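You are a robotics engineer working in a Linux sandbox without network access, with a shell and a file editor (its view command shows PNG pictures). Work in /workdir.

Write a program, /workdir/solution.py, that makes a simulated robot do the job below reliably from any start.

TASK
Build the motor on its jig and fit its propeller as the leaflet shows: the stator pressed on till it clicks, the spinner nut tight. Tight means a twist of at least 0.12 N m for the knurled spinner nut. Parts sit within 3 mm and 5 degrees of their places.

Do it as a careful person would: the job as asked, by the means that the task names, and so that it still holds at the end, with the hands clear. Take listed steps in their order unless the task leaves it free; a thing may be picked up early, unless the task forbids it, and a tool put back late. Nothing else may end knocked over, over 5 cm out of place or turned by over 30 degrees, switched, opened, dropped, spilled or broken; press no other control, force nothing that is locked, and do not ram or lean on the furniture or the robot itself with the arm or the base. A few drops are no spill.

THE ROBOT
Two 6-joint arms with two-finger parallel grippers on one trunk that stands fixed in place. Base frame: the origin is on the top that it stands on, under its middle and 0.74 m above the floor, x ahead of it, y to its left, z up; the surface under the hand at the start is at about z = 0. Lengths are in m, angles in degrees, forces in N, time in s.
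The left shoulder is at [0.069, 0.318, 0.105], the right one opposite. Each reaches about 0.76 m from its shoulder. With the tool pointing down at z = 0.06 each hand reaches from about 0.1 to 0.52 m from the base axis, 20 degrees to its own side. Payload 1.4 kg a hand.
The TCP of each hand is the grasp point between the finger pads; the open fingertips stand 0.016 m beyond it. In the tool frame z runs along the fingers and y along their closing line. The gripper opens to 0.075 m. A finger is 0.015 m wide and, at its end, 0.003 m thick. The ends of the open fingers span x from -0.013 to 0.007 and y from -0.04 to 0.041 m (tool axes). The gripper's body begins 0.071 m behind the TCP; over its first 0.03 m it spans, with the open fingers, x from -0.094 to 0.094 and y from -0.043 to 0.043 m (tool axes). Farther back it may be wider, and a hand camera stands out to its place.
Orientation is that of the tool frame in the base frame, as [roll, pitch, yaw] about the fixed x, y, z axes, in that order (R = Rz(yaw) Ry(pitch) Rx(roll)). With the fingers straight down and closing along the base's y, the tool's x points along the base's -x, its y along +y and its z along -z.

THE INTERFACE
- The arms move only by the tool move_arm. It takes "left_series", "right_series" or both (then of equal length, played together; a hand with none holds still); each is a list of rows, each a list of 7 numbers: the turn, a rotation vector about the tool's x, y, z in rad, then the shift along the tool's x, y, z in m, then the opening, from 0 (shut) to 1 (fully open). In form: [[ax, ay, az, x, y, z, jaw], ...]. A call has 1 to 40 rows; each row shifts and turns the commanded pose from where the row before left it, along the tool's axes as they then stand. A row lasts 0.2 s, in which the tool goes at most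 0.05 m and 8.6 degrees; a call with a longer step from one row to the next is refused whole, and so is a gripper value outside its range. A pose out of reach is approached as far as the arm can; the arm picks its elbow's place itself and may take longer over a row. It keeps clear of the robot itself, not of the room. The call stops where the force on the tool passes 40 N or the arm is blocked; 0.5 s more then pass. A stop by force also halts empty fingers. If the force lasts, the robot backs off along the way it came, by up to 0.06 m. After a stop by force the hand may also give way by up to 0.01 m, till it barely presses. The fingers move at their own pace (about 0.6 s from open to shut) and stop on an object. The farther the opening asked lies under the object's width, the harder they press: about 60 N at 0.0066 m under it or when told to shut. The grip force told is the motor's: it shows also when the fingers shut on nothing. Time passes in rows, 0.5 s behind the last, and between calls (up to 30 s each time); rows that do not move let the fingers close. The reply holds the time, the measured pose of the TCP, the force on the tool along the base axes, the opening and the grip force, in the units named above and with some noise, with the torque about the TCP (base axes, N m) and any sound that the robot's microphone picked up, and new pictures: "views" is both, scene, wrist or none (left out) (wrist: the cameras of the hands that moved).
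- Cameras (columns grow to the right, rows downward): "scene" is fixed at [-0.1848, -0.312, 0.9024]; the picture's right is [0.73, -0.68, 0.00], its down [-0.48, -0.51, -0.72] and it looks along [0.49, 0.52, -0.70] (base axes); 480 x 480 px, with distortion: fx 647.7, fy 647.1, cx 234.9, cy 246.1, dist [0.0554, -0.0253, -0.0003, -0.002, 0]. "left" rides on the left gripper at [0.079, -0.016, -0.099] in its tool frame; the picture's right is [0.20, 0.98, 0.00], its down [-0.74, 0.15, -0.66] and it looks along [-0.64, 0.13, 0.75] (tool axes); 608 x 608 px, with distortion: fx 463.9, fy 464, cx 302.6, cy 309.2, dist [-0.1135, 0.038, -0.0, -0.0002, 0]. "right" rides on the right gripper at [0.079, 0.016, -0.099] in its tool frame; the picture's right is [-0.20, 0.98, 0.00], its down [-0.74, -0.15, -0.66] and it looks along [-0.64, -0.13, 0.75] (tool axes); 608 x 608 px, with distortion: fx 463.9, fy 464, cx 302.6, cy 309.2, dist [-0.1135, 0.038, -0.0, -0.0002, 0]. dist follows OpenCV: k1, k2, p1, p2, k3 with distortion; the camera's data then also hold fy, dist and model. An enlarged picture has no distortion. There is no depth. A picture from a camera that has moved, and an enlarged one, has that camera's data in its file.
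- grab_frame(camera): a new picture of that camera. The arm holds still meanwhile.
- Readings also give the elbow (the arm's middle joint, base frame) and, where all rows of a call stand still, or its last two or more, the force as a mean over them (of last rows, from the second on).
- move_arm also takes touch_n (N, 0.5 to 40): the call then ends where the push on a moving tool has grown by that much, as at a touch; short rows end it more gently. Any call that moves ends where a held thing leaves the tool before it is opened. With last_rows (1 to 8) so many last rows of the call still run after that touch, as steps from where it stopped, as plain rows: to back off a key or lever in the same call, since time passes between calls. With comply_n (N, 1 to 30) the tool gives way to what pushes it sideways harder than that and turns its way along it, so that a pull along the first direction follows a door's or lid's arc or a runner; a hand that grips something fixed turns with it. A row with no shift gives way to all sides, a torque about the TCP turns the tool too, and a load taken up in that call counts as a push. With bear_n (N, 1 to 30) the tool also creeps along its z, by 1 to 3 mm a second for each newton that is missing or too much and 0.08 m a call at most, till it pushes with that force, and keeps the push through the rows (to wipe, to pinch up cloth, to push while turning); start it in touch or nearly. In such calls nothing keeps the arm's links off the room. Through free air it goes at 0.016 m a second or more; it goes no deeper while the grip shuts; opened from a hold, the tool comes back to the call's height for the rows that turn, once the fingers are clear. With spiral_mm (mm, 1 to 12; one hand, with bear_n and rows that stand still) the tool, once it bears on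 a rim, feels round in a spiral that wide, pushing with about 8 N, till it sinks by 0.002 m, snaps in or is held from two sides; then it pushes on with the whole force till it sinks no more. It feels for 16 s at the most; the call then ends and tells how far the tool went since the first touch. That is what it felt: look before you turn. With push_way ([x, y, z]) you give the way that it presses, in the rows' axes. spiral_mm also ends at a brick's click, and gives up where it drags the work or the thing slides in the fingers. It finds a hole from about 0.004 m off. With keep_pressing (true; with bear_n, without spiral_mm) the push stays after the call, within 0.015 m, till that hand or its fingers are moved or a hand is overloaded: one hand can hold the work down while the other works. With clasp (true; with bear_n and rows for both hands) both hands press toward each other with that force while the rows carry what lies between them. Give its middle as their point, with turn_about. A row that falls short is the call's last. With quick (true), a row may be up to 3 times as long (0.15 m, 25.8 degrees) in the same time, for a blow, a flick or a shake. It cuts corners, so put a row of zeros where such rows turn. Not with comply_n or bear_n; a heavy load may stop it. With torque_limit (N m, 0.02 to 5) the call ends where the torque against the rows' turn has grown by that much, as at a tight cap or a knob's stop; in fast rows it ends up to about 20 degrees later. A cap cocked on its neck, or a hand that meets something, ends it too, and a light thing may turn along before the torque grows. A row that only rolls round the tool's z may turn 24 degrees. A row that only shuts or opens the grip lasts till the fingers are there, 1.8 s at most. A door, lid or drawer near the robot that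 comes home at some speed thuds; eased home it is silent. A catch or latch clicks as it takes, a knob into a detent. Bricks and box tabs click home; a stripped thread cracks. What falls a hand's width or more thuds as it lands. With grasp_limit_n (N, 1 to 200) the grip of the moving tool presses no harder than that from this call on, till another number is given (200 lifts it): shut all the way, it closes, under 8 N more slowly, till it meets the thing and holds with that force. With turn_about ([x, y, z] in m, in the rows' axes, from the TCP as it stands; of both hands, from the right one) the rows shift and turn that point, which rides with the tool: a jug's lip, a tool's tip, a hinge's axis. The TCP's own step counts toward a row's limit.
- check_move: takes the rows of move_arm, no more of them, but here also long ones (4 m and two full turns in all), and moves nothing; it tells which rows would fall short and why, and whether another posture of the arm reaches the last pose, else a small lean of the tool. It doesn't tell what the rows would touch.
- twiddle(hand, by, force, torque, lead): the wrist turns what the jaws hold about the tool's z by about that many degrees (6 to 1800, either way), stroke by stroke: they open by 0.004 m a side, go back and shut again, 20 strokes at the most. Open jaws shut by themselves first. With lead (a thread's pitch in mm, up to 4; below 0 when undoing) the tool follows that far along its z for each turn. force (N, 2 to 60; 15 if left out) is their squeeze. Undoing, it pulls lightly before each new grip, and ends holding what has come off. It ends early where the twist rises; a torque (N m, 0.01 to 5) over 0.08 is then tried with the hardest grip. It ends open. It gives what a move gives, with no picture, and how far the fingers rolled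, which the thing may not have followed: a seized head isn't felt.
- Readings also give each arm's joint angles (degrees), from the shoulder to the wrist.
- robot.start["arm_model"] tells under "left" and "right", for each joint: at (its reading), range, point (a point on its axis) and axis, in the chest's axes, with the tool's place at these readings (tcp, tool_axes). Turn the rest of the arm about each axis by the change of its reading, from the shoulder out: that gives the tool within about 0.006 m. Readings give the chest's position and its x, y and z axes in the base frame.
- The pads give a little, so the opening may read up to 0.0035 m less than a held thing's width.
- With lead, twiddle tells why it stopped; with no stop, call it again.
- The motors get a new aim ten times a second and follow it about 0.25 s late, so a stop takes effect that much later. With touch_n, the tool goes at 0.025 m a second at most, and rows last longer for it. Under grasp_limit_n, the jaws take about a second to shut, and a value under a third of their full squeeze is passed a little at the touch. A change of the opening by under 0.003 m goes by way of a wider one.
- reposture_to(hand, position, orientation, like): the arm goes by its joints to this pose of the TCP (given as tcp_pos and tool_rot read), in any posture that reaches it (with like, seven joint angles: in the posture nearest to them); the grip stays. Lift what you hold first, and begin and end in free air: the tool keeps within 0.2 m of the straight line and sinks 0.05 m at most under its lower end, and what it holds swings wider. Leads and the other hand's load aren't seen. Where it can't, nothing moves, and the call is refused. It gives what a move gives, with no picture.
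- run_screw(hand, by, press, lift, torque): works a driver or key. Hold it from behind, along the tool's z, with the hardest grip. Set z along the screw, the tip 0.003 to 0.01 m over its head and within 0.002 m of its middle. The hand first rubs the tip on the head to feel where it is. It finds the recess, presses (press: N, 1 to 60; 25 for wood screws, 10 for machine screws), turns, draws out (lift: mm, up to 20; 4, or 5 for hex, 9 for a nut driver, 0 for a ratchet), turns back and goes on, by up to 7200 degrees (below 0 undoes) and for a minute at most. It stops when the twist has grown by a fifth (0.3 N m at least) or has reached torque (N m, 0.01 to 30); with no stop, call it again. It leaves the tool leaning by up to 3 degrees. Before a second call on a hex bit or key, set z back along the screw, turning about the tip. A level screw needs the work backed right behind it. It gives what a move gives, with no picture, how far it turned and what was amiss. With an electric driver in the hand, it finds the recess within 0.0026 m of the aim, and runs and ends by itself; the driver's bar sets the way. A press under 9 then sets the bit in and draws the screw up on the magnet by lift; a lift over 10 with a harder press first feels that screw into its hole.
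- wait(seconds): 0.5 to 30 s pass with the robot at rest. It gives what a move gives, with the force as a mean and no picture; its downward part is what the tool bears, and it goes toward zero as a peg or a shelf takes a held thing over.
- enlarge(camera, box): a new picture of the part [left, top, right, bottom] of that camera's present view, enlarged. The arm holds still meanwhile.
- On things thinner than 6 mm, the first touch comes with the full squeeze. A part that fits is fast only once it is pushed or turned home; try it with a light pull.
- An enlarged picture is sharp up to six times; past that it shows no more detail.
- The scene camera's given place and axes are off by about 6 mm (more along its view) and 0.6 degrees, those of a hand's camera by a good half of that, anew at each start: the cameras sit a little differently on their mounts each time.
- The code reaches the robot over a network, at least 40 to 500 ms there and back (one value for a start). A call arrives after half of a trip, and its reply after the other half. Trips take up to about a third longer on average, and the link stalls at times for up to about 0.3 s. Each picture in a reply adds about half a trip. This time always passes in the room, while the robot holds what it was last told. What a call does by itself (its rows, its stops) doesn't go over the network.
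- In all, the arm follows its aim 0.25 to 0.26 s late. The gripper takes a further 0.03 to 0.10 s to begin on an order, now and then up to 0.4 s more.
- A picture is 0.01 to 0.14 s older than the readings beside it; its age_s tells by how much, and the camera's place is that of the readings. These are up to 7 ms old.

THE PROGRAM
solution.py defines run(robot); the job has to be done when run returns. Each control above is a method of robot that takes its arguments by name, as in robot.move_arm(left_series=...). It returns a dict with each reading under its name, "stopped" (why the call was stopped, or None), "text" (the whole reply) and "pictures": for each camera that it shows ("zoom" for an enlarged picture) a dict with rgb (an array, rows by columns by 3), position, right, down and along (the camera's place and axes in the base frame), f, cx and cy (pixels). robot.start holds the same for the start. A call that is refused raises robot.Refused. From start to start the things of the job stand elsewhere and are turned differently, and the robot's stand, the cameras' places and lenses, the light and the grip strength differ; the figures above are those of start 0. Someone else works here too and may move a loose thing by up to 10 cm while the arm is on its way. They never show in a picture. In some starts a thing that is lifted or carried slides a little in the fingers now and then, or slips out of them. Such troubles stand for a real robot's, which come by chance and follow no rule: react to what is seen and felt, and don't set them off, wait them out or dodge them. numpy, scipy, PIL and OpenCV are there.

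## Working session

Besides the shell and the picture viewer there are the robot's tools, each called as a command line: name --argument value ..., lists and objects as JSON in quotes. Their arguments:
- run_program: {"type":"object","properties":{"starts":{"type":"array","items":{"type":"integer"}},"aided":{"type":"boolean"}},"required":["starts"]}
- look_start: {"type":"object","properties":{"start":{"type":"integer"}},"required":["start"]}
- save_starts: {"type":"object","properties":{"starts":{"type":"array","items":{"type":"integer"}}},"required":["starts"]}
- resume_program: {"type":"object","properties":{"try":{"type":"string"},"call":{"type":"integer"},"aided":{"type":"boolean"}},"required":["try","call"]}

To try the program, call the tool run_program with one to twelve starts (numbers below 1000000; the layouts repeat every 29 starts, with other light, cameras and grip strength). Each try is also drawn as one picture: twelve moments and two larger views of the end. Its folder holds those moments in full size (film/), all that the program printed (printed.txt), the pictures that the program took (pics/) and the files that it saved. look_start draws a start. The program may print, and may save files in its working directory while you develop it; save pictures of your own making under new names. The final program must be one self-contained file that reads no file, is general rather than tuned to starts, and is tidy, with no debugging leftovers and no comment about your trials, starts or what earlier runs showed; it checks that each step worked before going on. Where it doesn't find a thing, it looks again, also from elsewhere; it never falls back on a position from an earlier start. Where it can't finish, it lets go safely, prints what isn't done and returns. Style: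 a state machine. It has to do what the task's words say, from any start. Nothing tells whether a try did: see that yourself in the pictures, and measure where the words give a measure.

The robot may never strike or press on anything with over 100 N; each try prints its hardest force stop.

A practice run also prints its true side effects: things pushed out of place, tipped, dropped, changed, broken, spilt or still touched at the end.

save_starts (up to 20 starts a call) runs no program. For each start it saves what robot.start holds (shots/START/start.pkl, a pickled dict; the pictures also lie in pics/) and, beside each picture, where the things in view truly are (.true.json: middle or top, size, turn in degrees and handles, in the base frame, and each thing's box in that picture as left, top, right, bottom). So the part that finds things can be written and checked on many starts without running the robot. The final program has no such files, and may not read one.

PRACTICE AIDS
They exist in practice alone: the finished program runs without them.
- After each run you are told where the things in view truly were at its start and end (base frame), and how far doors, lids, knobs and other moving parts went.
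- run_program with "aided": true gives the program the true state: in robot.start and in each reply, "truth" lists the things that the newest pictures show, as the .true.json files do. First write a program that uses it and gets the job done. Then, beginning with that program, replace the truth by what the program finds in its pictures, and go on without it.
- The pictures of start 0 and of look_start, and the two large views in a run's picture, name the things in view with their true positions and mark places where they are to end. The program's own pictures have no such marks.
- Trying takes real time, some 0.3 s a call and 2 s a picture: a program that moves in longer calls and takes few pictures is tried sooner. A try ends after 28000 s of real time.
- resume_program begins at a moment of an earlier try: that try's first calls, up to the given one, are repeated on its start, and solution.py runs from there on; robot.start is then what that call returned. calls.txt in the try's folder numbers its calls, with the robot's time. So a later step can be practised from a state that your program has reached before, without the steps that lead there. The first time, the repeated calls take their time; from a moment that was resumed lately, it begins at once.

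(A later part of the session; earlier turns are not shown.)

```bash
cd /workdir && cat xd.py xe.py e14.py e15.py e16.py mk.sh
```

```text
# ================================================================ development helpers
import pickle, time
np.set_printoptions(precision=2, suppress=True, linewidth=200)
_out=open('out.txt','w'); LOG=[]
def say(*a): print(*a,file=_out,flush=True)
def mm(v): return np.round(np.asarray(v)*1e3,1)
def dg(R): return np.round(spin_vector(R[:3,:3])/DEG,1)
def brief(reply): return ' | '.join(l for l in reply['text'].split('\n') if not l.startswith(('left_','right_','chest','t:')) and 'joints allow' not in l)[:500]
_n=[0]
def snap(tag,view,items=(),screens=(),**extra):
    _n[0]+=1; im=np.clip(view.rgb*1.3,0,255).astype(np.uint8)
    for k,(shape,frame) in enumerate(items):
        t=Trace(view,shape,frame,list(screens)+[i for j,i in enumerate(items) if j!=k])
        for p in t.pixels: cv2.circle(im,tuple(int(round(c*16)) for c in p),14,[(255,0,255),(0,255,0),(0,200,255),(255,255,0)][k%4],-1,cv2.LINE_AA,4)
    cv2.putText(im,f'{_n[0]} {tag}',(5,18),0,0.6,(255,255,255),2)
    cv2.imwrite(f's{_n[0]:03d}_{tag.replace(" ","_")}.jpg',im[...,::-1])
    pickle.dump(dict(tag=tag,rgb=view.rgb,focal=view.focal,centre=view.centre,dist=view.dist,frame=view.frame,frames=[f for _,f in items],**extra),open(f's{_n[0]:03d}.pkl','wb'))
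SH=dict(seat=seat_shape(),jig=jig_shape(),foot=foot_shape(),bearing=bearing_shape(),spacer=spacer_shape(),stator=stator_shape(),bell=bell_shape(),propeller=propeller_shape(),washer=washer_shape(),nut=nut_shape())
#        radius height width tipz
DIM=dict(seat=(48,63,0,0),jig=(70,43,0,0),foot=(40,28,25,16),bearing=(9.5,6,19,3.2),spacer=(9.5,8,19,4.5),stator=(23,14,45,3),bell=(27,53,54,14),propeller=(13,10,22,2),washer=(11,5,22,1),nut=(11,26,22,4))
def scaled(sh,k):
    sh.edges=[r*np.r_[k,k,k,np.ones(9)] for r in sh.edges]; sh.flanks=[(e*k,*r) for e,*r in sh.flanks]
scaled(SH['bearing'],.992); scaled(SH['spacer'],.988); scaled(SH['washer'],.99)
def axis_dir(F): return np.round(F[:2,2]/DEG,1)
def st(arm,tag,reply=None):
    say(tag,'t',arm.link.state['t'],'p',mm(arm.tool[:3,3]),'F',arm.reading('contact_force'),'T',arm.reading('wrist_torque'),'w',mm(arm.reading('grip_width')),arm.reading('finger_force'),brief(reply) if reply else '')
def sight(arm,name,guess,spread,screens=(),view=None,yaws=(0,),tilt=None,tag=''):
    R,H=DIM[name][0]*MM,DIM[name][1]*MM; sh=SH[name]
    view=view or arm.look_at(carry(guess,(0,0,H/2)),np.hypot(R,H/2)+spread+.002)
    scr=arm.screens()+list(screens); tilt=tilt or .05; spread=max(spread,.002)
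    F,sup,share=locate(view,sh,[guess@upright(0,0,0,y*DEG) for y in yaws],spread,(.006,.006,min(spread,.006),tilt,tilt,.05 if sh.symmetry else .001),scr)
    say('  see',tag,name,mm(F[:3,3]),'tilt',axis_dir(F),'yaw',round(heading(F)/DEG,1),'sup',round(sup,2),round(share,2),'moved',mm(F[:3,3]-guess[:3,3]))
    snap(tag+name,view,[(sh,F),*screens],arm.screens(),tool=arm.tool,width=arm.reading('grip_width'))
    return F,view
def level(arm,F):
    X=inverse(arm.tool)@F
    for _ in range(3):
        pol=to_polar(arm.base,arm.tool); a=pol[0]; n=(arm.tool@X)[:3,2]
        arm.offsets[3]-=n[0]*np.cos(a)+n[1]*np.sin(a); arm.offsets[4]+=-n[0]*np.sin(a)+n[1]*np.cos(a)
    F=arm.tool@X; say('  offsets',arm.offsets/DEG,'tilt now',axis_dir(F)); return F
def fit_lean(arm,p,yaw,least=0,rise=0.0):
    for lean in range(least,40,2):
        G=pose(p,fingers_down(yaw,lean*DEG))
        if min(arm.slack(G),arm.slack(shifted(G,UP*rise)))>3: return G
def over(arm,p,z=0.125):
    a=arm.azimuth(p); r=min(np.linalg.norm((p-arm.base)[:2]),0.44)
    return fit_lean(arm,(arm.base[0]+r*np.cos(a),arm.base[1]+r*np.sin(a),z),a)
def travel(arm,G,z=0.125):
    T=arm.tool; up=fit_lean(arm,(*T[:2,3],max(z,T[2,3])),np.arctan2(T[1,1],T[0,1])-np.pi/2)
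    dn=fit_lean(arm,(*G[:2,3],max(z,G[2,3])),np.arctan2(G[1,1],G[0,1])-np.pi/2)
    r=arm.move(up,dn,G)
    if r['stopped']: st(arm,'travel stop',r)
    arm.move(G)
def tipped(p,R): return pose(np.asarray(p)-R[:,2]*FINGERTIP,R)
def shifts(arm,legs,**kw):
    R=arm.read_pose()[:3,:3]; rows=[]
    for d,stride in legs:
        n=max(1,int(np.ceil(np.linalg.norm(d)/stride))); rows+=[[0,0,0,*(R.T@d/n)]]*n
    return arm.play(rows,**kw)
def tap(arm,shift,lift,drop,**kw):
    a=arm.azimuth(arm.tool[:3,3]); side=np.array([-np.sin(a),np.cos(a),0])*.004
    return shifts(arm,[(UP*lift*.7,.01),(UP*lift*.3+side+shift,.01),(0*UP,1),(-side,.002),(-UP*drop,.0017)],**kw)
def lower_to(arm,G,tol=.6*MM):
    tr=[]
    for k in range(8):
        m=G[:3,3]-arm.tool[:3,3]; tr.append(str(mm(m)))
        if abs(m[2])<tol and np.hypot(m[0],m[1])<2*MM: break
        if m[2]<0 and np.hypot(m[0],m[1])<2*MM: shifts(arm,[(UP*m[2]*(.7 if m[2]<-.002 else 1),.002)])
        else: tap(arm,m*[1,1,0],.009,.009-m[2]-.0005)
    say('    lower',' '.join(tr))
def pick(arm,name,guess,turn=0.0,yaw=None,force=200,yaws=(0,),lean=0,tipz=None):
    R,H,W,tz=np.array(DIM[name])*MM; tz=tipz or tz
    yaw=arm.azimuth(guess[:3,3])+turn if yaw is None else yaw
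    Rg=fit_lean(arm,guess[:3,3]+UP*(tz+FINGERTIP),yaw,lean,0.012)[:3,:3]
    arm.opening=min(W+.02,FULL_OPENING)
    G=tipped(guess[:3,3]+UP*(H+.018),Rg); travel(arm,fit_lean(arm,G[:3,3],yaw,lean))
    F,_=sight(arm,name,guess,.014,yaws=yaws,tilt=.05 if R>.02 else .02)
    G=tipped(F[:3,3]+UP*(max(tz,min(H,.03))+.007),Rg); arm.move(G); arm.move(G)
    F,_=sight(arm,name,F,.004,tilt=.05 if R>.02 else .02)
    G=tipped(F[:3,3]+UP*tz,Rg); arm.move(shifted(G,UP*.002),stride=.008); lower_to(arm,G,.6*MM if H<.011 else 1.2*MM)
    F,_=sight(arm,name,F,.003,tilt=.02); say('  in tool',mm((inverse(arm.tool)@F)[:3,3]))
    r=arm.set_jaws(0,grasp_limit_n=force); st(arm,'shut',r)
    X=inverse(arm.tool)@F; X[1,3]=0
    r=arm.move(shifted(arm.tool,UP*.016),stride=.005); st(arm,'lifted',r)
    F,_=sight(arm,name,arm.tool@X,.003,tag='held '); X=inverse(arm.tool)@F
    say('  held',mm(X[:3,3]),'axis',np.round(X[:2,2]/DEG,1)); return X
def upright_tool(X,p,yaw):
    """Tool pose that puts the held part's origin at p with its axis vertical and the hand facing yaw."""
    R=fingers_down(yaw); R=turn_between(R@X[:3,2],UP)@R
    return pose(np.asarray(p)-R@X[:3,3],R)
def setup(robot,side=None):
    link=Link(robot); arm=Arm(link,side or 'left')
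    arm.move(over(arm,arm.tool[:3,3],.14)); say('calibrated',arm.calibrate_camera(),mm(arm.mount[:3,3]))
    return link,arm

def ease(self, goal, across=0.5 * MM, along=0.5 * MM, tries=10):
    tr=[]
    for _ in range(tries):
        miss = goal[:3, 3] - self.tool[:3, 3]; tr.append(str(mm(miss)))
        if np.hypot(miss[0], miss[1]) < across and abs(miss[2]) < along: break
        self.move(goal, stride=0.01)
    say('    ease',' '.join(tr)); return len(tr)<tries
Arm.ease=ease
def truth(link):
    T={}
    for cam in('scene','left','right'):
        for t in link.call('grab_frame',camera=cam).get('truth',[]): T[(t['name'].split()[-1],round(t['centre'][1],2))]=t
    return T
def find_jig(arm,jig,screens=(),name='jig'):
    travel(arm,fit_lean(arm,jig+UP*.11,arm.azimuth(jig)))
    J,_=sight(arm,name,upright(*jig),.014,screens,yaws=(-6,-3,0,3,6)); return level(arm,J)

class Fitter:
    def __init__(s,arm,name,X,S,stack=(),target='seat'):
        s.arm,s.name,s.X,s.S,s.stack,s.target=arm,name,X,S,stack,target
    def look(s,tag='',spread=.003):
        arm=s.arm; scr=[(SH[n],s.S@upright(0,0,z)) for n,z in s.stack]
        F,v=sight(arm,s.name,arm.tool@s.X,.002,tag='held ',tilt=.03); s.X=inverse(arm.tool)@F
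        view=arm.look_at(carry(s.S,(0,0,.035)),.062)
        s.S,_=sight(arm,s.target,s.S,spread,[(SH[s.name],F)]+scr,tilt=.02,view=view); D=inverse(s.S)@F
        say('REL',s.name,tag,mm(D[:3,3]),axis_dir(D),'yaw',round(wrap(heading(D),np.pi/2)/DEG,1),'held',mm(s.X[:3,3]),axis_dir(s.X),'F',arm.reading('contact_force')); return D
    def goal(s,z,yaw,period=None):
        G=upright_tool(s.X,carry(s.S,(0,0,z)),yaw)
        if period: G=upright_tool(s.X,carry(s.S,(0,0,z)),yaw+wrap(heading(s.S)+period[1]-heading(G@s.X),period[0]))
        return G
    def enter(s,z,yaw=None,period=None,press=.005,deep=.0015,tries=10):
        arm=s.arm; yaw=arm.azimuth(s.S[:3,3]) if yaw is None else yaw
        travel(arm,s.goal(z+.012,yaw,period),max(.135,z+.045)); s.look('arrive',.006)
        arm.move(s.goal(z+.008,yaw,period)); arm.move(s.goal(z+.008,yaw,period))
        m=s.goal(z+.003,yaw,period)[:3,3]-arm.tool[:3,3]; tap(arm,m*[1,1,0],.006,.006-m[2]); D=s.look('hover')
        lift=.006; drop=lift+D[2,3]-z+press; gain=.8
        for k in range(tries):
            r=tap(arm,-gain*s.S[:3,:2]@D[:2,3],lift,drop); D=s.look(f'tap{k} '+brief(r))
            if D[2,3]<z-deep: return D
            lift=drop=press+.008; gain=.7
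def views(arm,S,names,z):
    a=arm.azimuth(S[:3,3]); arm.opening=FULL_OPENING
    for t in(-80,80,0):
        G=fit_lean(arm,carry(S,(0,0,z)),a+t*DEG); arm.move(G); arm.move(G)
        snap('cal wide',arm.look_at(carry(S,(0,0,.04)),.075),tool=arm.tool,width=.075,S=S,names=names)
        snap('cal near',arm.look_at(carry(S,(0,0,z-.045)),.022 if len(names)<4 else .04),tool=arm.tool,width=.075,S=S,names=names)
def unload(arm):
    for _ in range(4):
        f=arm.reading('contact_force')[2]
        if f<3: break
        r=shifts(arm,[(UP*f*1e-3,.006)]); st(arm,'unload',r)
def where(link,arm,name,t):
    c=np.array(t['centre']); arm.opening=FULL_OPENING; travel(arm,over(arm,c))
    for u in link.call('grab_frame',camera=arm.side)['truth']:
        if u['name']==t['name'] and np.linalg.norm(np.array(u['centre'])-c)<(.02 if name=='bearing' else .2): t=u
    return upright(*t['centre'][:2],.014 if name in('bearing','spacer','washer','propeller') else 0,t['yaw']*DEG)

import os
from scipy.optimize import least_squares
START=int(os.getcwd().split('start')[-1]) if 'start' in os.getcwd() else 0
def survey_jig(arm,S,name='jig'):
    seen=[]; a=arm.azimuth(S[:3,3])
    for t in(-80,80,0):
        G=fit_lean(arm,S[:3,3]+UP*.11,a+t*DEG); arm.move(G); arm.move(G)
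        S,_=sight(arm,name,S,.006); seen.append((arm.read_pose(),inverse(arm.tool)@S))
    def frames(p): return [from_polar(arm.base,to_polar(arm.base,r)+np.r_[0,0,0,p[:3]])@pose(rotation=spin((p[3],p[4],0)))@X for r,X in seen]
    def res(p):
        F=np.array(frames(p)); return np.r_[((F[:,:3,3]-F[:,:3,3].mean(0))/(.5*MM)).ravel(),F[:,:2,2].ravel()/(.2*DEG),p[3:]/(.4*DEG)]
    s=least_squares(res,np.r_[arm.offsets[3:],0,0]); arm.offsets[3:]=s.x[:3]; arm.mount=pose(rotation=spin((*s.x[3:],0)))@arm.mount
    say('  survey',s.x/DEG,'res',s.fun); return frames(s.x)[-1]
def swing(arm,centre,angle,**kw):
    T=arm.tool; n=int(abs(angle)/(7*DEG))+1
    return arm.move(*[pose(centre)@upright(0,0,0,angle*(k+1)/n)@pose(-centre)@T for k in range(n)],**kw)
def pivot(arm,centre,rotvec,shift,n,**kw):
    T=arm.tool
    return arm.move(*[pose(centre+shift*(k+1)/n,spin(rotvec*(k+1)/n))@pose(-centre)@T for k in range(n)],**kw)
def hook(f,z,low,tilt,side,d=.002):
    arm=f.arm; yaw=arm.azimuth(f.S[:3,3]); axis=np.cross(UP,low); top=carry(f.S,(0,0,z))
    def goal(h):
        c=top+UP*h+low*d+axis*side
        return pose(c,spin(axis*tilt))@pose(-c)@upright_tool(f.X,c,yaw)
    arm.move(goal(.010)); arm.move(goal(.010)); D=f.look('above')
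    top=carry(f.S,(0,0,z)); m=goal(.005)[:3,3]-arm.tool[:3,3]; tap(arm,m*[1,1,0],.004,.004-m[2]); D=f.look('hover')
    top=carry(f.S,(0,0,z)); m=goal(0)[:3,3]-arm.tool[:3,3]; r=tap(arm,m*[1,1,0]*.8,.004,.004-m[2]+.004); D=f.look('touch')
    r=shifts(arm,[(-low*(d+.005)-UP*.002,.001)]); D=f.look('slid')
    r=pivot(arm,(arm.tool@f.X)[:3,3],-axis*tilt,-UP*.002+low*.002,5); D=f.look('level'); return D
def run(robot):
    T={t['name'].split()[-1]:t for t in robot.start['truth']}
    jig=np.array(T['propeller']['centre'])+[-0.06,0.27,-0.019]; V=START//29
    link,arm=setup(robot); S=find_jig(arm,jig); S=survey_jig(arm,S); stack=[]
    def release(w,up,F=None):
        unload(arm); r=arm.set_jaws(w); st(arm,'open',r); arm.move(shifted(arm.tool,UP*up))
    def bear(f,n):
        r=arm.play([np.zeros(6)]*8,bear_n=n); st(arm,f'bear {n}',r); return f.look()
    def tr(tag):
        r=link.call('grab_frame',camera=arm.side); out={t['name'].split()[-1]:t for t in r['truth']}
        say('TR',tag,'roll',arm.reading('joint angles')[-1],' '.join(f"{n[:4]}:z{out[n]['centre'][2]*1e3:.0f},yaw{out[n]['yaw']:.0f},t{out[n]['tilt']}" for n in('bell','propeller','washer','nut') if n in out and np.hypot(*(np.array(out[n]['centre'])-jig)[:2])<.03),'F',arm.reading('contact_force'),'T',arm.reading('wrist_torque')[2])
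        return out
    say('===== foot'); g=where(link,arm,'foot',T['foot']); az=arm.azimuth(g[:3,3])
    f=Fitter(arm,'foot',pick(arm,'foot',g,yaw=az+wrap(heading(g)-az,np.pi/4),yaws=(-6,-3,0,3,6)),S,target='jig')
    f.enter(.043,period=(np.pi/2,0),press=.007,deep=.003); bear(f,4); release(.04,.03); S=f.S
    for name,y in(('bearing',.209),('spacer',.261),('bearing',.313)):
        say('=====',name)
        f=Fitter(arm,name,pick(arm,name,upright(jig[0]+.04,jig[1]+y,.014),tipz=.0028 if name=='bearing' else .004),S)
        f.enter(.063,deep=.001,tries=4); S=f.S; release(.026,.025)
    say('===== stator'); g=where(link,arm,'stator',T['stator'])
    f=Fitter(arm,'stator',pick(arm,'stator',g,yaws=(-6,-3,0,3,6)),S)
    az=arm.azimuth(jig); travel(arm,f.goal(.078,az)); f.look('arrive',.006); rng=np.random.default_rng(V)
    for k in range(16):
        way=az+[0,np.pi/2,np.pi,-np.pi/2][k%4]; side=rng.uniform(-1,1)*MM; tilt=[5,7,4][V]*DEG
        say('HOOK',k%4,mm(side)); D=hook(f,.0625,np.array([np.cos(way),np.sin(way),0]),tilt,side)
        if k>=7 and D[2,3]<.061: break
        shifts(arm,[(UP*.018,.003)])
    bear(f,5); bear(f,10); release(.06,.04); stack=[('stator',.046)]
    say('===== bell'); g=where(link,arm,'bell',T['bell'])
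    f=Fitter(arm,'bell',pick(arm,'bell',g,yaws=range(0,60,5)),S,stack)
    f.enter(.065,press=.012,deep=.008); bear(f,3); zb=bear(f,7)[2,3]; tr('bell on')
    for n in (3,15,28):
        bear(f,n)
        for a in (-20,20):
            r=swing(arm,f.S[:3,3],a*DEG,bear_n=n); tr(f'bell turned {a} bear {n}')
    release(.07,.055); stack+=[('bell',zb)]
    say('===== prop',zb); g=where(link,arm,'propeller',T['propeller']); g=upright(*g[:3,3],0)
    f=Fitter(arm,'propeller',pick(arm,'propeller',g,yaw=-np.pi/2,yaws=(-4,),tipz=.003),S,stack)
    f.enter(zb+.053,yaw=-np.pi/2+heading(S),press=.007,deep=.004); bear(f,3); zp=bear(f,5)[2,3]; tr('prop on')
    release(.035,.04); stack+=[('propeller',zp)]
    say('===== washer',zp)
    f=Fitter(arm,'washer',pick(arm,'washer',upright(jig[0]+.04,jig[1]+.157,.014),tipz=.0015),S,stack)
    f.enter(zb+.053,press=.007,deep=.004); bear(f,3); zw=bear(f,5)[2,3]; release(.035,.03); stack+=[('washer',zw)]
    say('===== nut',zw); g=where(link,arm,'nut',T['nut'])
    f=Fitter(arm,'nut',pick(arm,'nut',g,tipz=.006),S,stack)
    f.enter(zb+.053,press=.005,deep=-.002,tries=5); tr('nut on')
    angle=100; n=15; tight=0; last=tr('')['bell']['yaw']
    for k in range(16):
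        c=(arm.tool@f.X)[:3,3]; arm.play([np.zeros(6)]*5,bear_n=n)
        parts=4 if tight else 1
        for j in range(parts):
            r=swing(arm,c,-angle/parts*DEG,bear_n=n,**(dict(torque_limit=[.08,.12,.16,.22][j]) if tight==2 else {})); say(brief(r)) if r['stopped'] else 0
            out=tr(f'stroke bear {n}')
        if abs(wrap(out['bell']['yaw']-last,360))>40 or tight: tight+=1; n=28
        last=out['bell']['yaw']
        unload(arm); arm.set_jaws(.034)
        if tight==3: break
        angle=200; swing(arm,c,(arm.azimuth(jig)+100*DEG-(np.arctan2(arm.tool[1,1],arm.tool[0,1])-np.pi/2)+np.pi/2)%(2*np.pi)-np.pi/2)
        f.S,_=sight(arm,'seat',f.S,.004,view=arm.look_at(carry(f.S,(0,0,.035)),.062),screens=[(SH[n],f.S@upright(0,0,z)) for n,z in stack])
        lower_to(arm,pose(carry(f.S,(0,0,.088+.007+FINGERTIP)),arm.tool[:3,:3]),1*MM); arm.set_jaws(0); st(arm,'gripped')
    arm.set_jaws(.04); arm.move(shifted(arm.tool,UP*.03)); views(arm,f.S,['nut']*3,.15)
def pivot(arm,centre,rotvec,shift,n,**kw):
    T=arm.tool
    return arm.move(*[pose(centre+shift*(k+1)/n,spin(rotvec*(k+1)/n))@pose(-centre)@T for k in range(n)],**kw)
def hook(f,z,low,tilt,side,over=.007):
    arm=f.arm; yaw=arm.azimuth(f.S[:3,3]); axis=np.cross(UP,low)
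    def goal(h,d):
        c=carry(f.S,(0,0,z))+UP*h+low*d+axis*side
        return pose(c,spin(axis*tilt))@pose(-c)@upright_tool(f.X,c,yaw)
    arm.move(goal(.011,.011)); arm.move(goal(.008,.010)); D=f.look('above')
    m=goal(.004,.007)[:3,3]-arm.tool[:3,3]; shifts(arm,[(m,.001)]); D=f.look('hover')
    m=goal(0,.003)[:3,3]-arm.tool[:3,3]
    r=shifts(arm,[(m,.001),(-low*(.003+over)-UP*.003,.001)]); D=f.look('slid')
    r=pivot(arm,(arm.tool@f.X)[:3,3],-axis*tilt,-UP*.002+low*.002,7); D=f.look('level'); return D
def run(robot):
    T={t['name'].split()[-1]:t for t in robot.start['truth']}
    jig=np.array(T['propeller']['centre'])+[-0.06,0.27,-0.019]; V=START//29
    link,arm=setup(robot); S=find_jig(arm,jig); S=survey_jig(arm,S); stack=[]
    def release(w,up,F=None):
        unload(arm); r=arm.set_jaws(w); st(arm,'open',r); arm.move(shifted(arm.tool,UP*up))
    def bear(f,n):
        r=arm.play([np.zeros(6)]*8,bear_n=n); st(arm,f'bear {n}',r); return f.look()
    def tr(tag):
        r=link.call('grab_frame',camera=arm.side); out={t['name'].split()[-1]:t for t in r['truth']}
        say('TR',tag,'roll',arm.reading('joint angles')[-1],' '.join(f"{n[:4]}:z{out[n]['centre'][2]*1e3:.0f},{out[n]['yaw']:.0f},t{out[n]['tilt']}" for n in('bell','propeller','washer','nut') if n in out),'rel',wrap(out['nut']['yaw']-out['bell']['yaw'],360) if 'nut' in out and 'bell' in out else '','F',arm.reading('contact_force'),'T',arm.reading('wrist_torque')[2])
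        return out
    if V in(1,2):
        say('===== foot'); g=where(link,arm,'foot',T['foot']); az=arm.azimuth(g[:3,3])
        f=Fitter(arm,'foot',pick(arm,'foot',g,yaw=az+wrap(heading(g)-az,np.pi/4),yaws=(-6,-3,0,3,6)),S,target='jig')
        f.enter(.043,period=(np.pi/2,0),press=.007,deep=.003); bear(f,4); release(.04,.03); S=f.S
        say('===== stator'); g=where(link,arm,'stator',T['stator']); g=where(link,arm,'stator',T['stator'])
        f=Fitter(arm,'stator',pick(arm,'stator',g,yaws=(-6,-3,0,3,6)),S)
        az=arm.azimuth(jig); travel(arm,f.goal(.078,az)); f.look('arrive',.006); rng=np.random.default_rng(V)
        for k in range(16):
            way=az+[np.pi/2,np.pi][k%2]; side=rng.uniform(-.7,.7)*MM; tilt=[0,9,12][V]*DEG
            say('HOOK',k%2+1,mm(side)); D=hook(f,.0625,np.array([np.cos(way),np.sin(way),0]),tilt,side)
            shifts(arm,[(UP*.02,.003)])
        return
    g=where(link,arm,'bell',T['bell']); travel(arm,fit_lean(arm,g[:3,3]+UP*.1,arm.azimuth(g[:3,3]))); S,_=sight(arm,'bell',g,.014,yaws=range(0,60,5))
    say('===== prop'); g=where(link,arm,'propeller',T['propeller']); g=upright(*g[:3,3],0)
    f=Fitter(arm,'propeller',pick(arm,'propeller',g,yaw=-np.pi/2,yaws=(-4,),tipz=.003),S,stack,'bell')
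    f.enter(.053,yaw=-np.pi/4,press=.007,deep=.004); bear(f,3); zp=bear(f,5)[2,3]; tr('prop on')
    release(.035,.04); stack+=[('propeller',zp)]
    say('===== washer',zp)
    f=Fitter(arm,'washer',pick(arm,'washer',upright(jig[0]+.04,jig[1]+.157,.014),tipz=.0015),f.S,stack,'bell')
    f.enter(.053,press=.007,deep=.004); bear(f,3); zw=bear(f,5)[2,3]; release(.035,.03); stack+=[('washer',zw)]
    say('===== nut',zw); g=where(link,arm,'nut',T['nut'])
    f=Fitter(arm,'nut',pick(arm,'nut',g,tipz=.006),f.S,stack,'bell')
    f.enter(.053,press=.005,deep=-.002,tries=5); tr('nut on'); c=(arm.tool@f.X)[:3,3]; az=arm.azimuth(c)
    def regrip(to):
        unload(arm); arm.set_jaws(.045); tr('open'); G=pose(c+UP*(.004+FINGERTIP),fingers_down(np.arctan2(arm.tool[1,1],arm.tool[0,1])-np.pi/2)); arm.move(shifted(G,UP*.004))
        swing(arm,c,(az+to*DEG-(np.arctan2(arm.tool[1,1],arm.tool[0,1])-np.pi/2)+np.pi/2)%(2*np.pi)-np.pi/2)
        lower_to(arm,pose(G[:3,3],arm.tool[:3,:3]),1*MM); arm.set_jaws(0); tr('gripped')
    def push():
        unload(arm); arm.set_jaws(.045); arm.move(shifted(arm.tool,UP*.04)); out=tr('before push'); a=out['propeller']['yaw']*DEG
        if np.cos(a-np.pi*.75)<0: a+=np.pi
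        arm.opening=0; p=c*[1,1,0]+UP*.053
        P=[pose(p+.1*np.array([np.cos(b),np.sin(b),0]),fingers_down(az)) for b in a-np.linspace(20,-20,9)*DEG]
        arm.move(shifted(P[0],UP*.05),P[0]); arm.move(P[0])
        for G in P[2::2]: arm.move(G,stride=.004); st(arm,'push')
        arm.move(shifted(arm.tool,UP*.06)); arm.opening=.045; arm.move(pose(c+UP*.06,fingers_down(az))); tr('after push')
    for k,angle in enumerate([100]+[200]*6+[60]):
        if k: regrip(100)
        r=swing(arm,c,-angle*DEG,bear_n=10); tr('stroke')
    for lim in ((.1,.15,.2,.3,.45,.6,.8,1.2) if V==0 else (.12,.25,.5)):
        regrip(40); arm.play([np.zeros(6)]*6,bear_n=25); tr('pressed')
        T0=arm.tool; r=arm.move(*[pose(c)@upright(0,0,0,-k*2*DEG)@pose(-c)@T0 for k in range(1,40)],bear_n=25,torque_limit=lim); say(brief(r)); tr(f'limit {lim}')
        if V==3: push()
    unload(arm); arm.set_jaws(.04); arm.move(shifted(arm.tool,UP*.03))
JIG={0:(.328,.3),1:(.278,-.1),2:(.328,-.05),3:(.278,.25),4:(.328,-.05),5:(.328,.05),6:(.278,-.1),7:(.328,.1),8:(.328,-.15),9:(.228,.2),10:(.328,-.15),11:(.328,.05),12:(.328,.2),13:(.34,.09),14:(.328,-.05),15:(.278,.2),16:(.328,-.05),17:(.328,.05),18:(.328,.25),19:(.278,.25)}
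def run(robot):
    link=Link(robot); arms=[Arm(link,s) for s in('left','right')]; data=[]; jig=np.array([*JIG[START%29],.02])
    def joints(arm,az,sh,lean,roll):
        m=1 if arm.side=='left' else -1
        return from_polar(arm.base,joints_polar(np.radians([az*m,sh,98-lean-sh,82,0,roll*m])))
    def keep(arm,tag,reply,key):
        data.append(dict(tag=tag,side=arm.side,pic=reply['pictures'][key],read=arm.read_pose(),joints=arm.reading('joint angles'),mount=arm.mount,truth=reply.get('truth'),t=link.state['t']))
    def wide(arm,tag): keep(arm,tag,link.call('grab_frame',camera=arm.side),arm.side)
    def go(arm,*G):
        r=arm.move(*G)
        if r['stopped']: say('STOP',brief(r))
    for arm in arms:
        m=1 if arm.side=='left' else -1; P=arm.polar(arm.tool); T=arm.tool
        go(arm,from_polar(arm.base,P+(0,-.03,.05,-10*DEG,0,0)),joints(arm,P[0]/DEG*m,-45,35,P[5]/DEG*m))
        go(arm,joints(arm,P[0]/DEG*m,-45,35,-90))
        say(arm.side,'cal',arm.calibrate_camera(),mm(arm.mount[:3,3]),link.state['t'])
    for arm in arms:
        for az in np.linspace(-70,80,5): go(arm,joints(arm,az,-45,35,-90)); wide(arm,'A')
        for az in np.linspace(90,-50,4): go(arm,joints(arm,az,-38,30,80)); wide(arm,'B')
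        say(arm.side,'swept',link.state['t'])
        far=np.linalg.norm((jig-arm.base)[:2])>.42
        for dist,turn in ((.34,80),(.34,-80),(.3,0))+(() if far else((.2,0),)):
            inside=arm.mount[:3,3]+dist*np.array([-np.sin(24*DEG),0,np.cos(24*DEG)]); inside[1]=0; az=arm.azimuth(jig)
            for lean in range(0,70,4):
                R=spin(np.array([np.sin(az),-np.cos(az),0])*lean*DEG)@fingers_down(az+turn*DEG); G=pose(jig-R@inside,R)
                if arm.slack(G)>3: break
            else: say('no pose',dist,turn); continue
            go(arm,G); arm.move(G); say(dist,turn,lean,mm(arm.tool[:3,3]))
            arm.lens.frame=arm.tool@arm.mount; half=min(.125*arm.lens.scale(jig),304); mid=np.clip(arm.lens.project(jig),half,608-half)
            keep(arm,'J',link.call('enlarge',camera=arm.side,box=[int(e) for e in(*(mid-half),*(mid+half))]),'zoom')
        go(arm,joints(arm,0,-45,35,0))
    say('end',link.state['t']); pickle.dump(data,open('data.pkl','wb'))
#!/bin/bash
cd /workdir; cat src/[a-d]_*.py xd.py xe.py $1 > solution.py; python3 -m py_compile solution.py
```

```bash
cd /workdir; cat dev.py; cat t13.py; python3 t13.py
```

```text
import pickle, sys, time, json, glob
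from PIL import Image
for f in sorted(glob.glob('/workdir/src/[a-c]_*.py')): exec(open(f).read())
exec(open('/workdir/xl.py').read())
def sheet(ims,out,cols,scale=1.0):
    ims=[Image.fromarray(i).resize((int(608*scale),int(608*scale*i.shape[0]/i.shape[1])),Image.LANCZOS) for i in ims]
    w=ims[0].width; h=max(i.height for i in ims); M=Image.new('RGB',(w*cols,h*((len(ims)+cols-1)//cols)))
    for k,i in enumerate(ims): M.paste(i,((k%cols)*w,(k//cols)*h))
    M.save(out)
def draw(view,items,screens=(),text='',gain=1.0,up=1):
    im=np.clip(view.rgb*gain,0,255).astype(np.uint8)
    if up>1: im=cv2.resize(im,None,fx=up,fy=up,interpolation=cv2.INTER_CUBIC)
    for k,(shape,frame) in enumerate(items):
        t=Trace(view,shape,frame,screens)
        for p in t.pixels: cv2.circle(im,tuple(int(round(c*16)) for c in (p+0.5)*up-0.5),14,[(255,0,255),(0,255,0),(0,200,255),(255,255,0)][k%4],-1,cv2.LINE_AA,4)
    cv2.putText(im,text,(5,18),0,0.6,(255,255,255),2)
    return im
def load(run): return pickle.load(open(f'/workdir/runs/{run}/log.pkl','rb'))
def pic_of(e): return list(e['pics'].values())[0]
def calibrate(make,params,free,data,reach=0.5e-3,rounds=4,slack=(.02,.02,.02,.1,.1,.1),verbose=True,damp=3,refit=True):
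    """data: list of [views, frame, screens]; joint LS over shape parameters and poses."""
    params=dict(params); sl=np.array(slack)
    for it in range(rounds):
        shape=make(**params); H=np.zeros((len(free),)*2); g=np.zeros(len(free)); res=[]
        alts=[make(**{**params,k:params[k]+0.0002}) for k in free]; back=[]
        for d in data:
            views,frame,screens=d
            if not isinstance(views,list): views=[views]
            if refit and it==0: frame,sup,_=fit(views,shape,frame,sl,screens,reach=reach*2); d[1]=frame
            A=np.diag(1/sl**2)*0.1; B=np.zeros((6,len(free))); a=np.zeros(6)
            for view in views:
                t=Trace(view,shape,frame,screens)
                if len(t.points)<10: continue
                span=max(2.5,reach*view.scale(frame[:3,3])*(1 if it<rounds//2 else .5)); off,clear=t.search(view,span)
                eye=carry(inverse(frame),view.eye); base=shape.edges_from(eye)[:,:3]
                idx=np.array([np.argmin(np.abs(base-l).sum(1)) for l in t.local])
                S=((view.project(t.points+1e-5*np.eye(3)[:,None])-t.pixels)*t.normal).sum(2).T/1e-5
                Jp=np.concatenate([S,np.cross(t.points-frame[:3,3],S)],1)
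                cols=[]
                for alt in alts:
                    b=alt.edges_from(eye)[:,:3]
                    if len(b)!=len(base): b=base
                    cols.append((S*((b[idx]-base[idx])@frame[:3,:3].T)).sum(1)/0.0002)
                Js=np.stack(cols,1); w=t.weight*clear/(1+(off/(0.5*span))**2)**2
                A+=(Jp.T*w)@Jp; B+=(Jp.T*w)@Js; a+=(Jp.T*w)@off
                H+=(Js.T*w)@Js; g+=(Js.T*w)@off; res.append(np.median(np.abs(off[clear>0.3])))
            Ai=np.linalg.inv(A); H-=B.T@Ai@B; g-=B.T@Ai@a; back.append((Ai,B,a))
        step=np.linalg.solve(H+np.eye(len(free))*damp,g)
        for k,s in zip(free,step): params[k]+=s
        for d,(Ai,B,a) in zip(data,back): d[1]=nudged(d[1],Ai@(a-B@step))
    sd=np.sqrt(np.diag(np.linalg.inv(H+np.eye(len(free))*1e-3)))
    if verbose: print('  '.join(f'{k}={params[k]:.2f}({s:.2f})' for k,s in zip(free,sd)),'med px',np.round(np.nanmean(res),2))
    return params
import inspect
def defaults(f): return {k:p.default for k,p in inspect.signature(f).parameters.items()}
def mounts(L):
    out={}
    for h in BASE:
        z=[e for e in L if e['tag']=='tipzoom' and e['hand']==h][:2]
        if not z: continue
        vs=[View(pic_of(e)) for e in z]; M=inverse(read_pose(z[0]['state'],h))@vs[0].frame
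        for v in vs: v.frame=M
        F,=scan(vs[0],fingertips(),[np.eye(4)],lattice(.011,.0005,np.arange(-14,15)*.0007),grain=.4e-3)
        way=unit(carry(F,[0,-.0375,.014])-M[:3,3])
        F,=scan(vs[1],fingertips(),[F],np.arange(-80,81)[:,None]*way*.25e-3,grain=.4e-3)
        F,sup,_=fit(vs,fingertips(),F,(.005,.005,.005,.002,.002,.002),reach=.8e-3,prior=np.eye(4))
        out[h]=inverse(F)@M
    return out
def handview(e,M): 
    T=read_pose(e['state'],e['hand']); return View(pic_of(e),T@M[e['hand']]),[(gripper(e['state'][e['hand']+'_grip_width']),T)]

def mm(v): return np.round(np.asarray(v)*1e3,1)
def snapview(f):
    d=pickle.load(open(f,'rb'))
    v=View(dict(rgb=d['rgb'],f=d['focal'][0],fy=d['focal'][1],cx=d['centre'][0]+.5,cy=d['centre'][1]+.5,dist=d['dist']),d['frame'])
    return v,d,([(gripper(d['width']),d['tool'])] if 'tool' in d else [])
def snaps(run,word=''): return [f[:f.rindex('/')+5]+'.pkl' for f in sorted(glob.glob(f'/workdir/runs/{run}/s*{word}.jpg'))]
def plot(series,title='',size=400,xr=None,yr=None):
    im=np.full((size,size,3),255,np.uint8); P=np.concatenate([np.c_[x,y] for x,y in series]); lo,hi=P.min(0),P.max(0)
    if xr: lo[0],hi[0]=xr
    if yr: lo[1],hi[1]=yr
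    f=lambda x,y:(int(30+(x-lo[0])/(hi[0]-lo[0]+1e-9)*(size-40)),int(size-20-(y-lo[1])/(hi[1]-lo[1]+1e-9)*(size-45)))
    for ax in(0,1):
        st=10**np.floor(np.log10((hi[ax]-lo[ax])/2+1e-9)); st*=2 if (hi[ax]-lo[ax])/st>10 else 1
        for t in np.arange(np.ceil(lo[ax]/st),hi[ax]/st+1e-6)*st:
            a,b=(f(t,lo[1]),f(t,hi[1])) if ax==0 else (f(lo[0],t),f(hi[0],t)); cv2.line(im,a,b,(220,220,220)); cv2.putText(im,f'{t:.3g}',(a[0]-8,size-5) if ax==0 else (0,a[1]+4),0,.35,(0,0,0))
    for k,(x,y) in enumerate(series):
        c=[(200,0,0),(0,130,0),(0,0,220),(200,120,0),(150,0,150),(0,150,150)][k%6]; pts=[f(a,b) for a,b in zip(x,y)]
        for p,q in zip(pts,pts[1:]): cv2.line(im,p,q,c,1,cv2.LINE_AA)
        for p in pts: cv2.circle(im,p,2,c,-1)
    cv2.putText(im,title,(35,14),0,.5,(0,0,0)); return im
import json,glob,numpy as np
def things(s):
    T={}
    for f in glob.glob(f'shots/{s}/pics/*.true.json'):
        for t in json.load(open(f))['things']: T[(t['name'],tuple(t['centre'][:2]))]=t
    return list(T.values())
if __name__=='__main__':
  B=np.array([[.06,.3],[.06,-.3]])
  for s in range(20):
    T=things(s); out=[]
    P=[t for t in T if 'propeller' in t['name']]
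    if P:
        a=np.radians(P[0]['yaw']+90); R=np.array([[np.cos(a),-np.sin(a)],[np.sin(a),np.cos(a)]]); jig=np.array(P[0]['centre'][:2])+R@[-.06,.27]
        out.append(f"jig({jig[0]:.2f},{jig[1]:.2f}) a{np.degrees(a):.0f} "+'/'.join(f'{d*100:.0f}' for d in np.linalg.norm(B-jig,axis=1)))
    for n in('foot','bearing','stator','bell','propeller','washer','nut','leaflet'):
        for t in T:
            if n in t['name']:
                c=np.array(t['centre'][:2]); out.append(f"{n[:4]}"+(f"({c[0]:.2f},{c[1]:.2f})" if n in('foot','stator','bell','nut','leaflet') else ' ')+'/'.join(f'{d*100:.0f}' for d in np.linalg.norm(B-c,axis=1))+(f"t{t['tilt']}" if t['tilt'] and n!='leaflet' else ''))
    print(s,' '.join(out))
0 jig(0.33,0.30) a0 27/66 foot(0.28,0.70)46/102 bear 44/96 bear 37/87 stat(0.22,0.23)17/55 bell(0.29,0.45)28/79 prop 42/47 wash 35/82 nut(0.47,0.10)45/57
1 jig(0.28,-0.10) a0 46/30 foot(0.03,0.14)17/44 bear 27/57 bear 32/48 stat(0.24,0.12)25/46 bell(0.15,-0.11)42/21 prop 73/29 wash 35/44 nut(0.21,-0.39)70/17 leaf(0.49,-0.17)64/45
2 jig(0.33,-0.05) a0 44/37 foot(0.17,0.05)27/37 bear 31/64 bear 34/55 stat(0.35,0.05)38/46 bell(0.51,-0.26)71/45 prop 70/33 wash 36/51 nut(0.25,-0.15)49/24 leaf(0.60,0.07)59/66
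3 jig(0.28,0.25) a0 22/59 foot(0.12,0.58)29/88 bear 36/89 bear 30/80 stat(0.41,0.56)43/92 bell(0.40,0.17)36/58 prop 42/39 wash 28/75 nut(0.39,0.23)34/63
4 jig(0.33,-0.05) a0 44/37 foot(0.24,0.07)29/42 bear 31/63t38 bear 35/53 stat(0.16,-0.21)52/13 bell(0.47,-0.06)55/47 prop 70/33 wash 36/51 nut(0.34,-0.16)54/31 leaf(0.65,-0.06)69/63
5 jig(0.33,0.05) a0 37/44 foot(0.14,0.16)16/47 bear 31/73 bear 31/64 stat(0.19,-0.04)37/29 bell(0.30,0.18)27/54 prop 61/34 wash 32/59 nut(0.34,-0.32)68/28 leaf(0.61,0.06)60/66
6 jig(0.28,-0.10) a0 46/30 foot(0.02,0.12)18/42 bear 27/57 bear 32/48 stat(0.13,-0.02)33/29 bell(0.25,-0.24)57/20 prop 73/29 wash 35/44 nut(0.35,-0.21)59/30 leaf(0.56,-0.01)59/57
7 jig(0.33,0.10) a0 33/48 foot(0.15,0.12)20/43 bear 33/78 bear 31/68 stat(0.43,0.07)44/52 bell(0.53,-0.20)69/48 prop 57/35 wash 31/64 nut(0.40,-0.00)46/45 leaf(0.60,0.16)56/71
8 jig(0.33,-0.15) a0 52/31 foot(0.21,0.11)24/44 bear 34/56 bear 38/48 stat(0.17,-0.21)53/14 bell(0.45,-0.09)55/44 prop 79/35 wash 43/43 leaf(0.64,-0.20)76/58
9 jig(0.23,0.20) a0 20/53 foot(0.12,0.51)22/81 bear 30/84 bear 23/74 stat(0.28,0.62)39/95 bell(0.35,-0.01)43/41 prop 43/32 wash 22/69 nut(0.28,0.09)31/45 leaf(0.50,0.33)44/77
10 jig(0.33,-0.15) a0 52/31 foot(0.28,-0.03)39/35 bear 34/56 bear 39/47 stat(0.16,-0.03)34/29 bell(0.17,-0.14)45/19 prop 79/35 wash 43/43 nut(0.16,-0.49)80/22 leaf(0.55,-0.19)69/51
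11 jig(0.33,0.05) a0 37/44 foot(0.20,0.12)22/44 bear 31/73 bear 31/64 stat(0.18,-0.07)39/26 bell(0.23,-0.26)58/17 prop 61/34 wash 32/59 nut(0.33,-0.16)53/30 leaf(0.58,0.01)60/61
12 jig(0.33,0.20) a0 29/57 foot(0.23,0.57)32/89 bear 37/87 bear 33/77 stat(0.23,0.31)17/64 bell(0.45,-0.01)49/48 prop 49/40 wash 31/73 nut(0.19,-0.04)37/29 leaf(0.60,0.16)56/71
13 jig(0.34,0.09) a-45 35/48 foot(0.42,0.40)37/79 bear 53/78 bear 46/68 stat(0.32,0.22)27/59 bell(0.39,0.17)36/58 prop 47/20 wash 44/63 nut(0.10,0.07)23/37 leaf(0.43,-0.16)59/40
14 jig(0.33,-0.05) a0 44/37 foot(0.25,0.18)22/52 bear 31/63t34 bear 34/55 stat(0.42,-0.13)56/40 bell(0.19,-0.05)37/28 prop 70/33 wash 36/51 nut(0.34,-0.20)57/30 leaf(0.56,-0.12)65/54
15 jig(0.28,0.20) a0 24/55 foot(0.16,0.48)21/78 bear 33/85 bear 28/75 stat(0.14,0.38)11/68 bell(0.10,-0.03)33/27 prop 46/36 wash 26/71 nut(0.40,0.11)39/53 leaf(0.56,0.10)53/64
16 jig(0.33,-0.05) a0 44/37 foot(0.17,-0.05)37/27 bear 31/64 bear 34/55 bell(0.46,-0.24)67/40 prop 70/33 wash 36/51 nut(0.23,-0.15)48/23 leaf(0.62,0.06)61/66
17 jig(0.33,0.05) a0 37/44 foot(0.20,0.16)20/48 bear 31/73 bear 31/64 stat(0.28,-0.05)41/33 bell(0.14,-0.01)32/30 prop 61/34 wash 32/61t30 nut(0.23,-0.29)62/17 leaf(0.58,0.02)59/61
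18 jig(0.33,0.25) a0 27/61 foot(0.10,0.56)27/86 bear 41/92 bear 35/83 stat(0.19,0.21)16/53 bell(0.18,0.07)26/39 prop 46/43 wash 33/77 nut(0.45,0.12)43/57
19 jig(0.28,0.25) a0 22/59 foot(0.42,0.49)41/87 bear 37/90 bear 30/80 stat(0.16,0.45)18/76 bell(0.41,0.27)35/67 prop 42/39 wash 29/77t27 nut(0.19,-0.07)39/27
```

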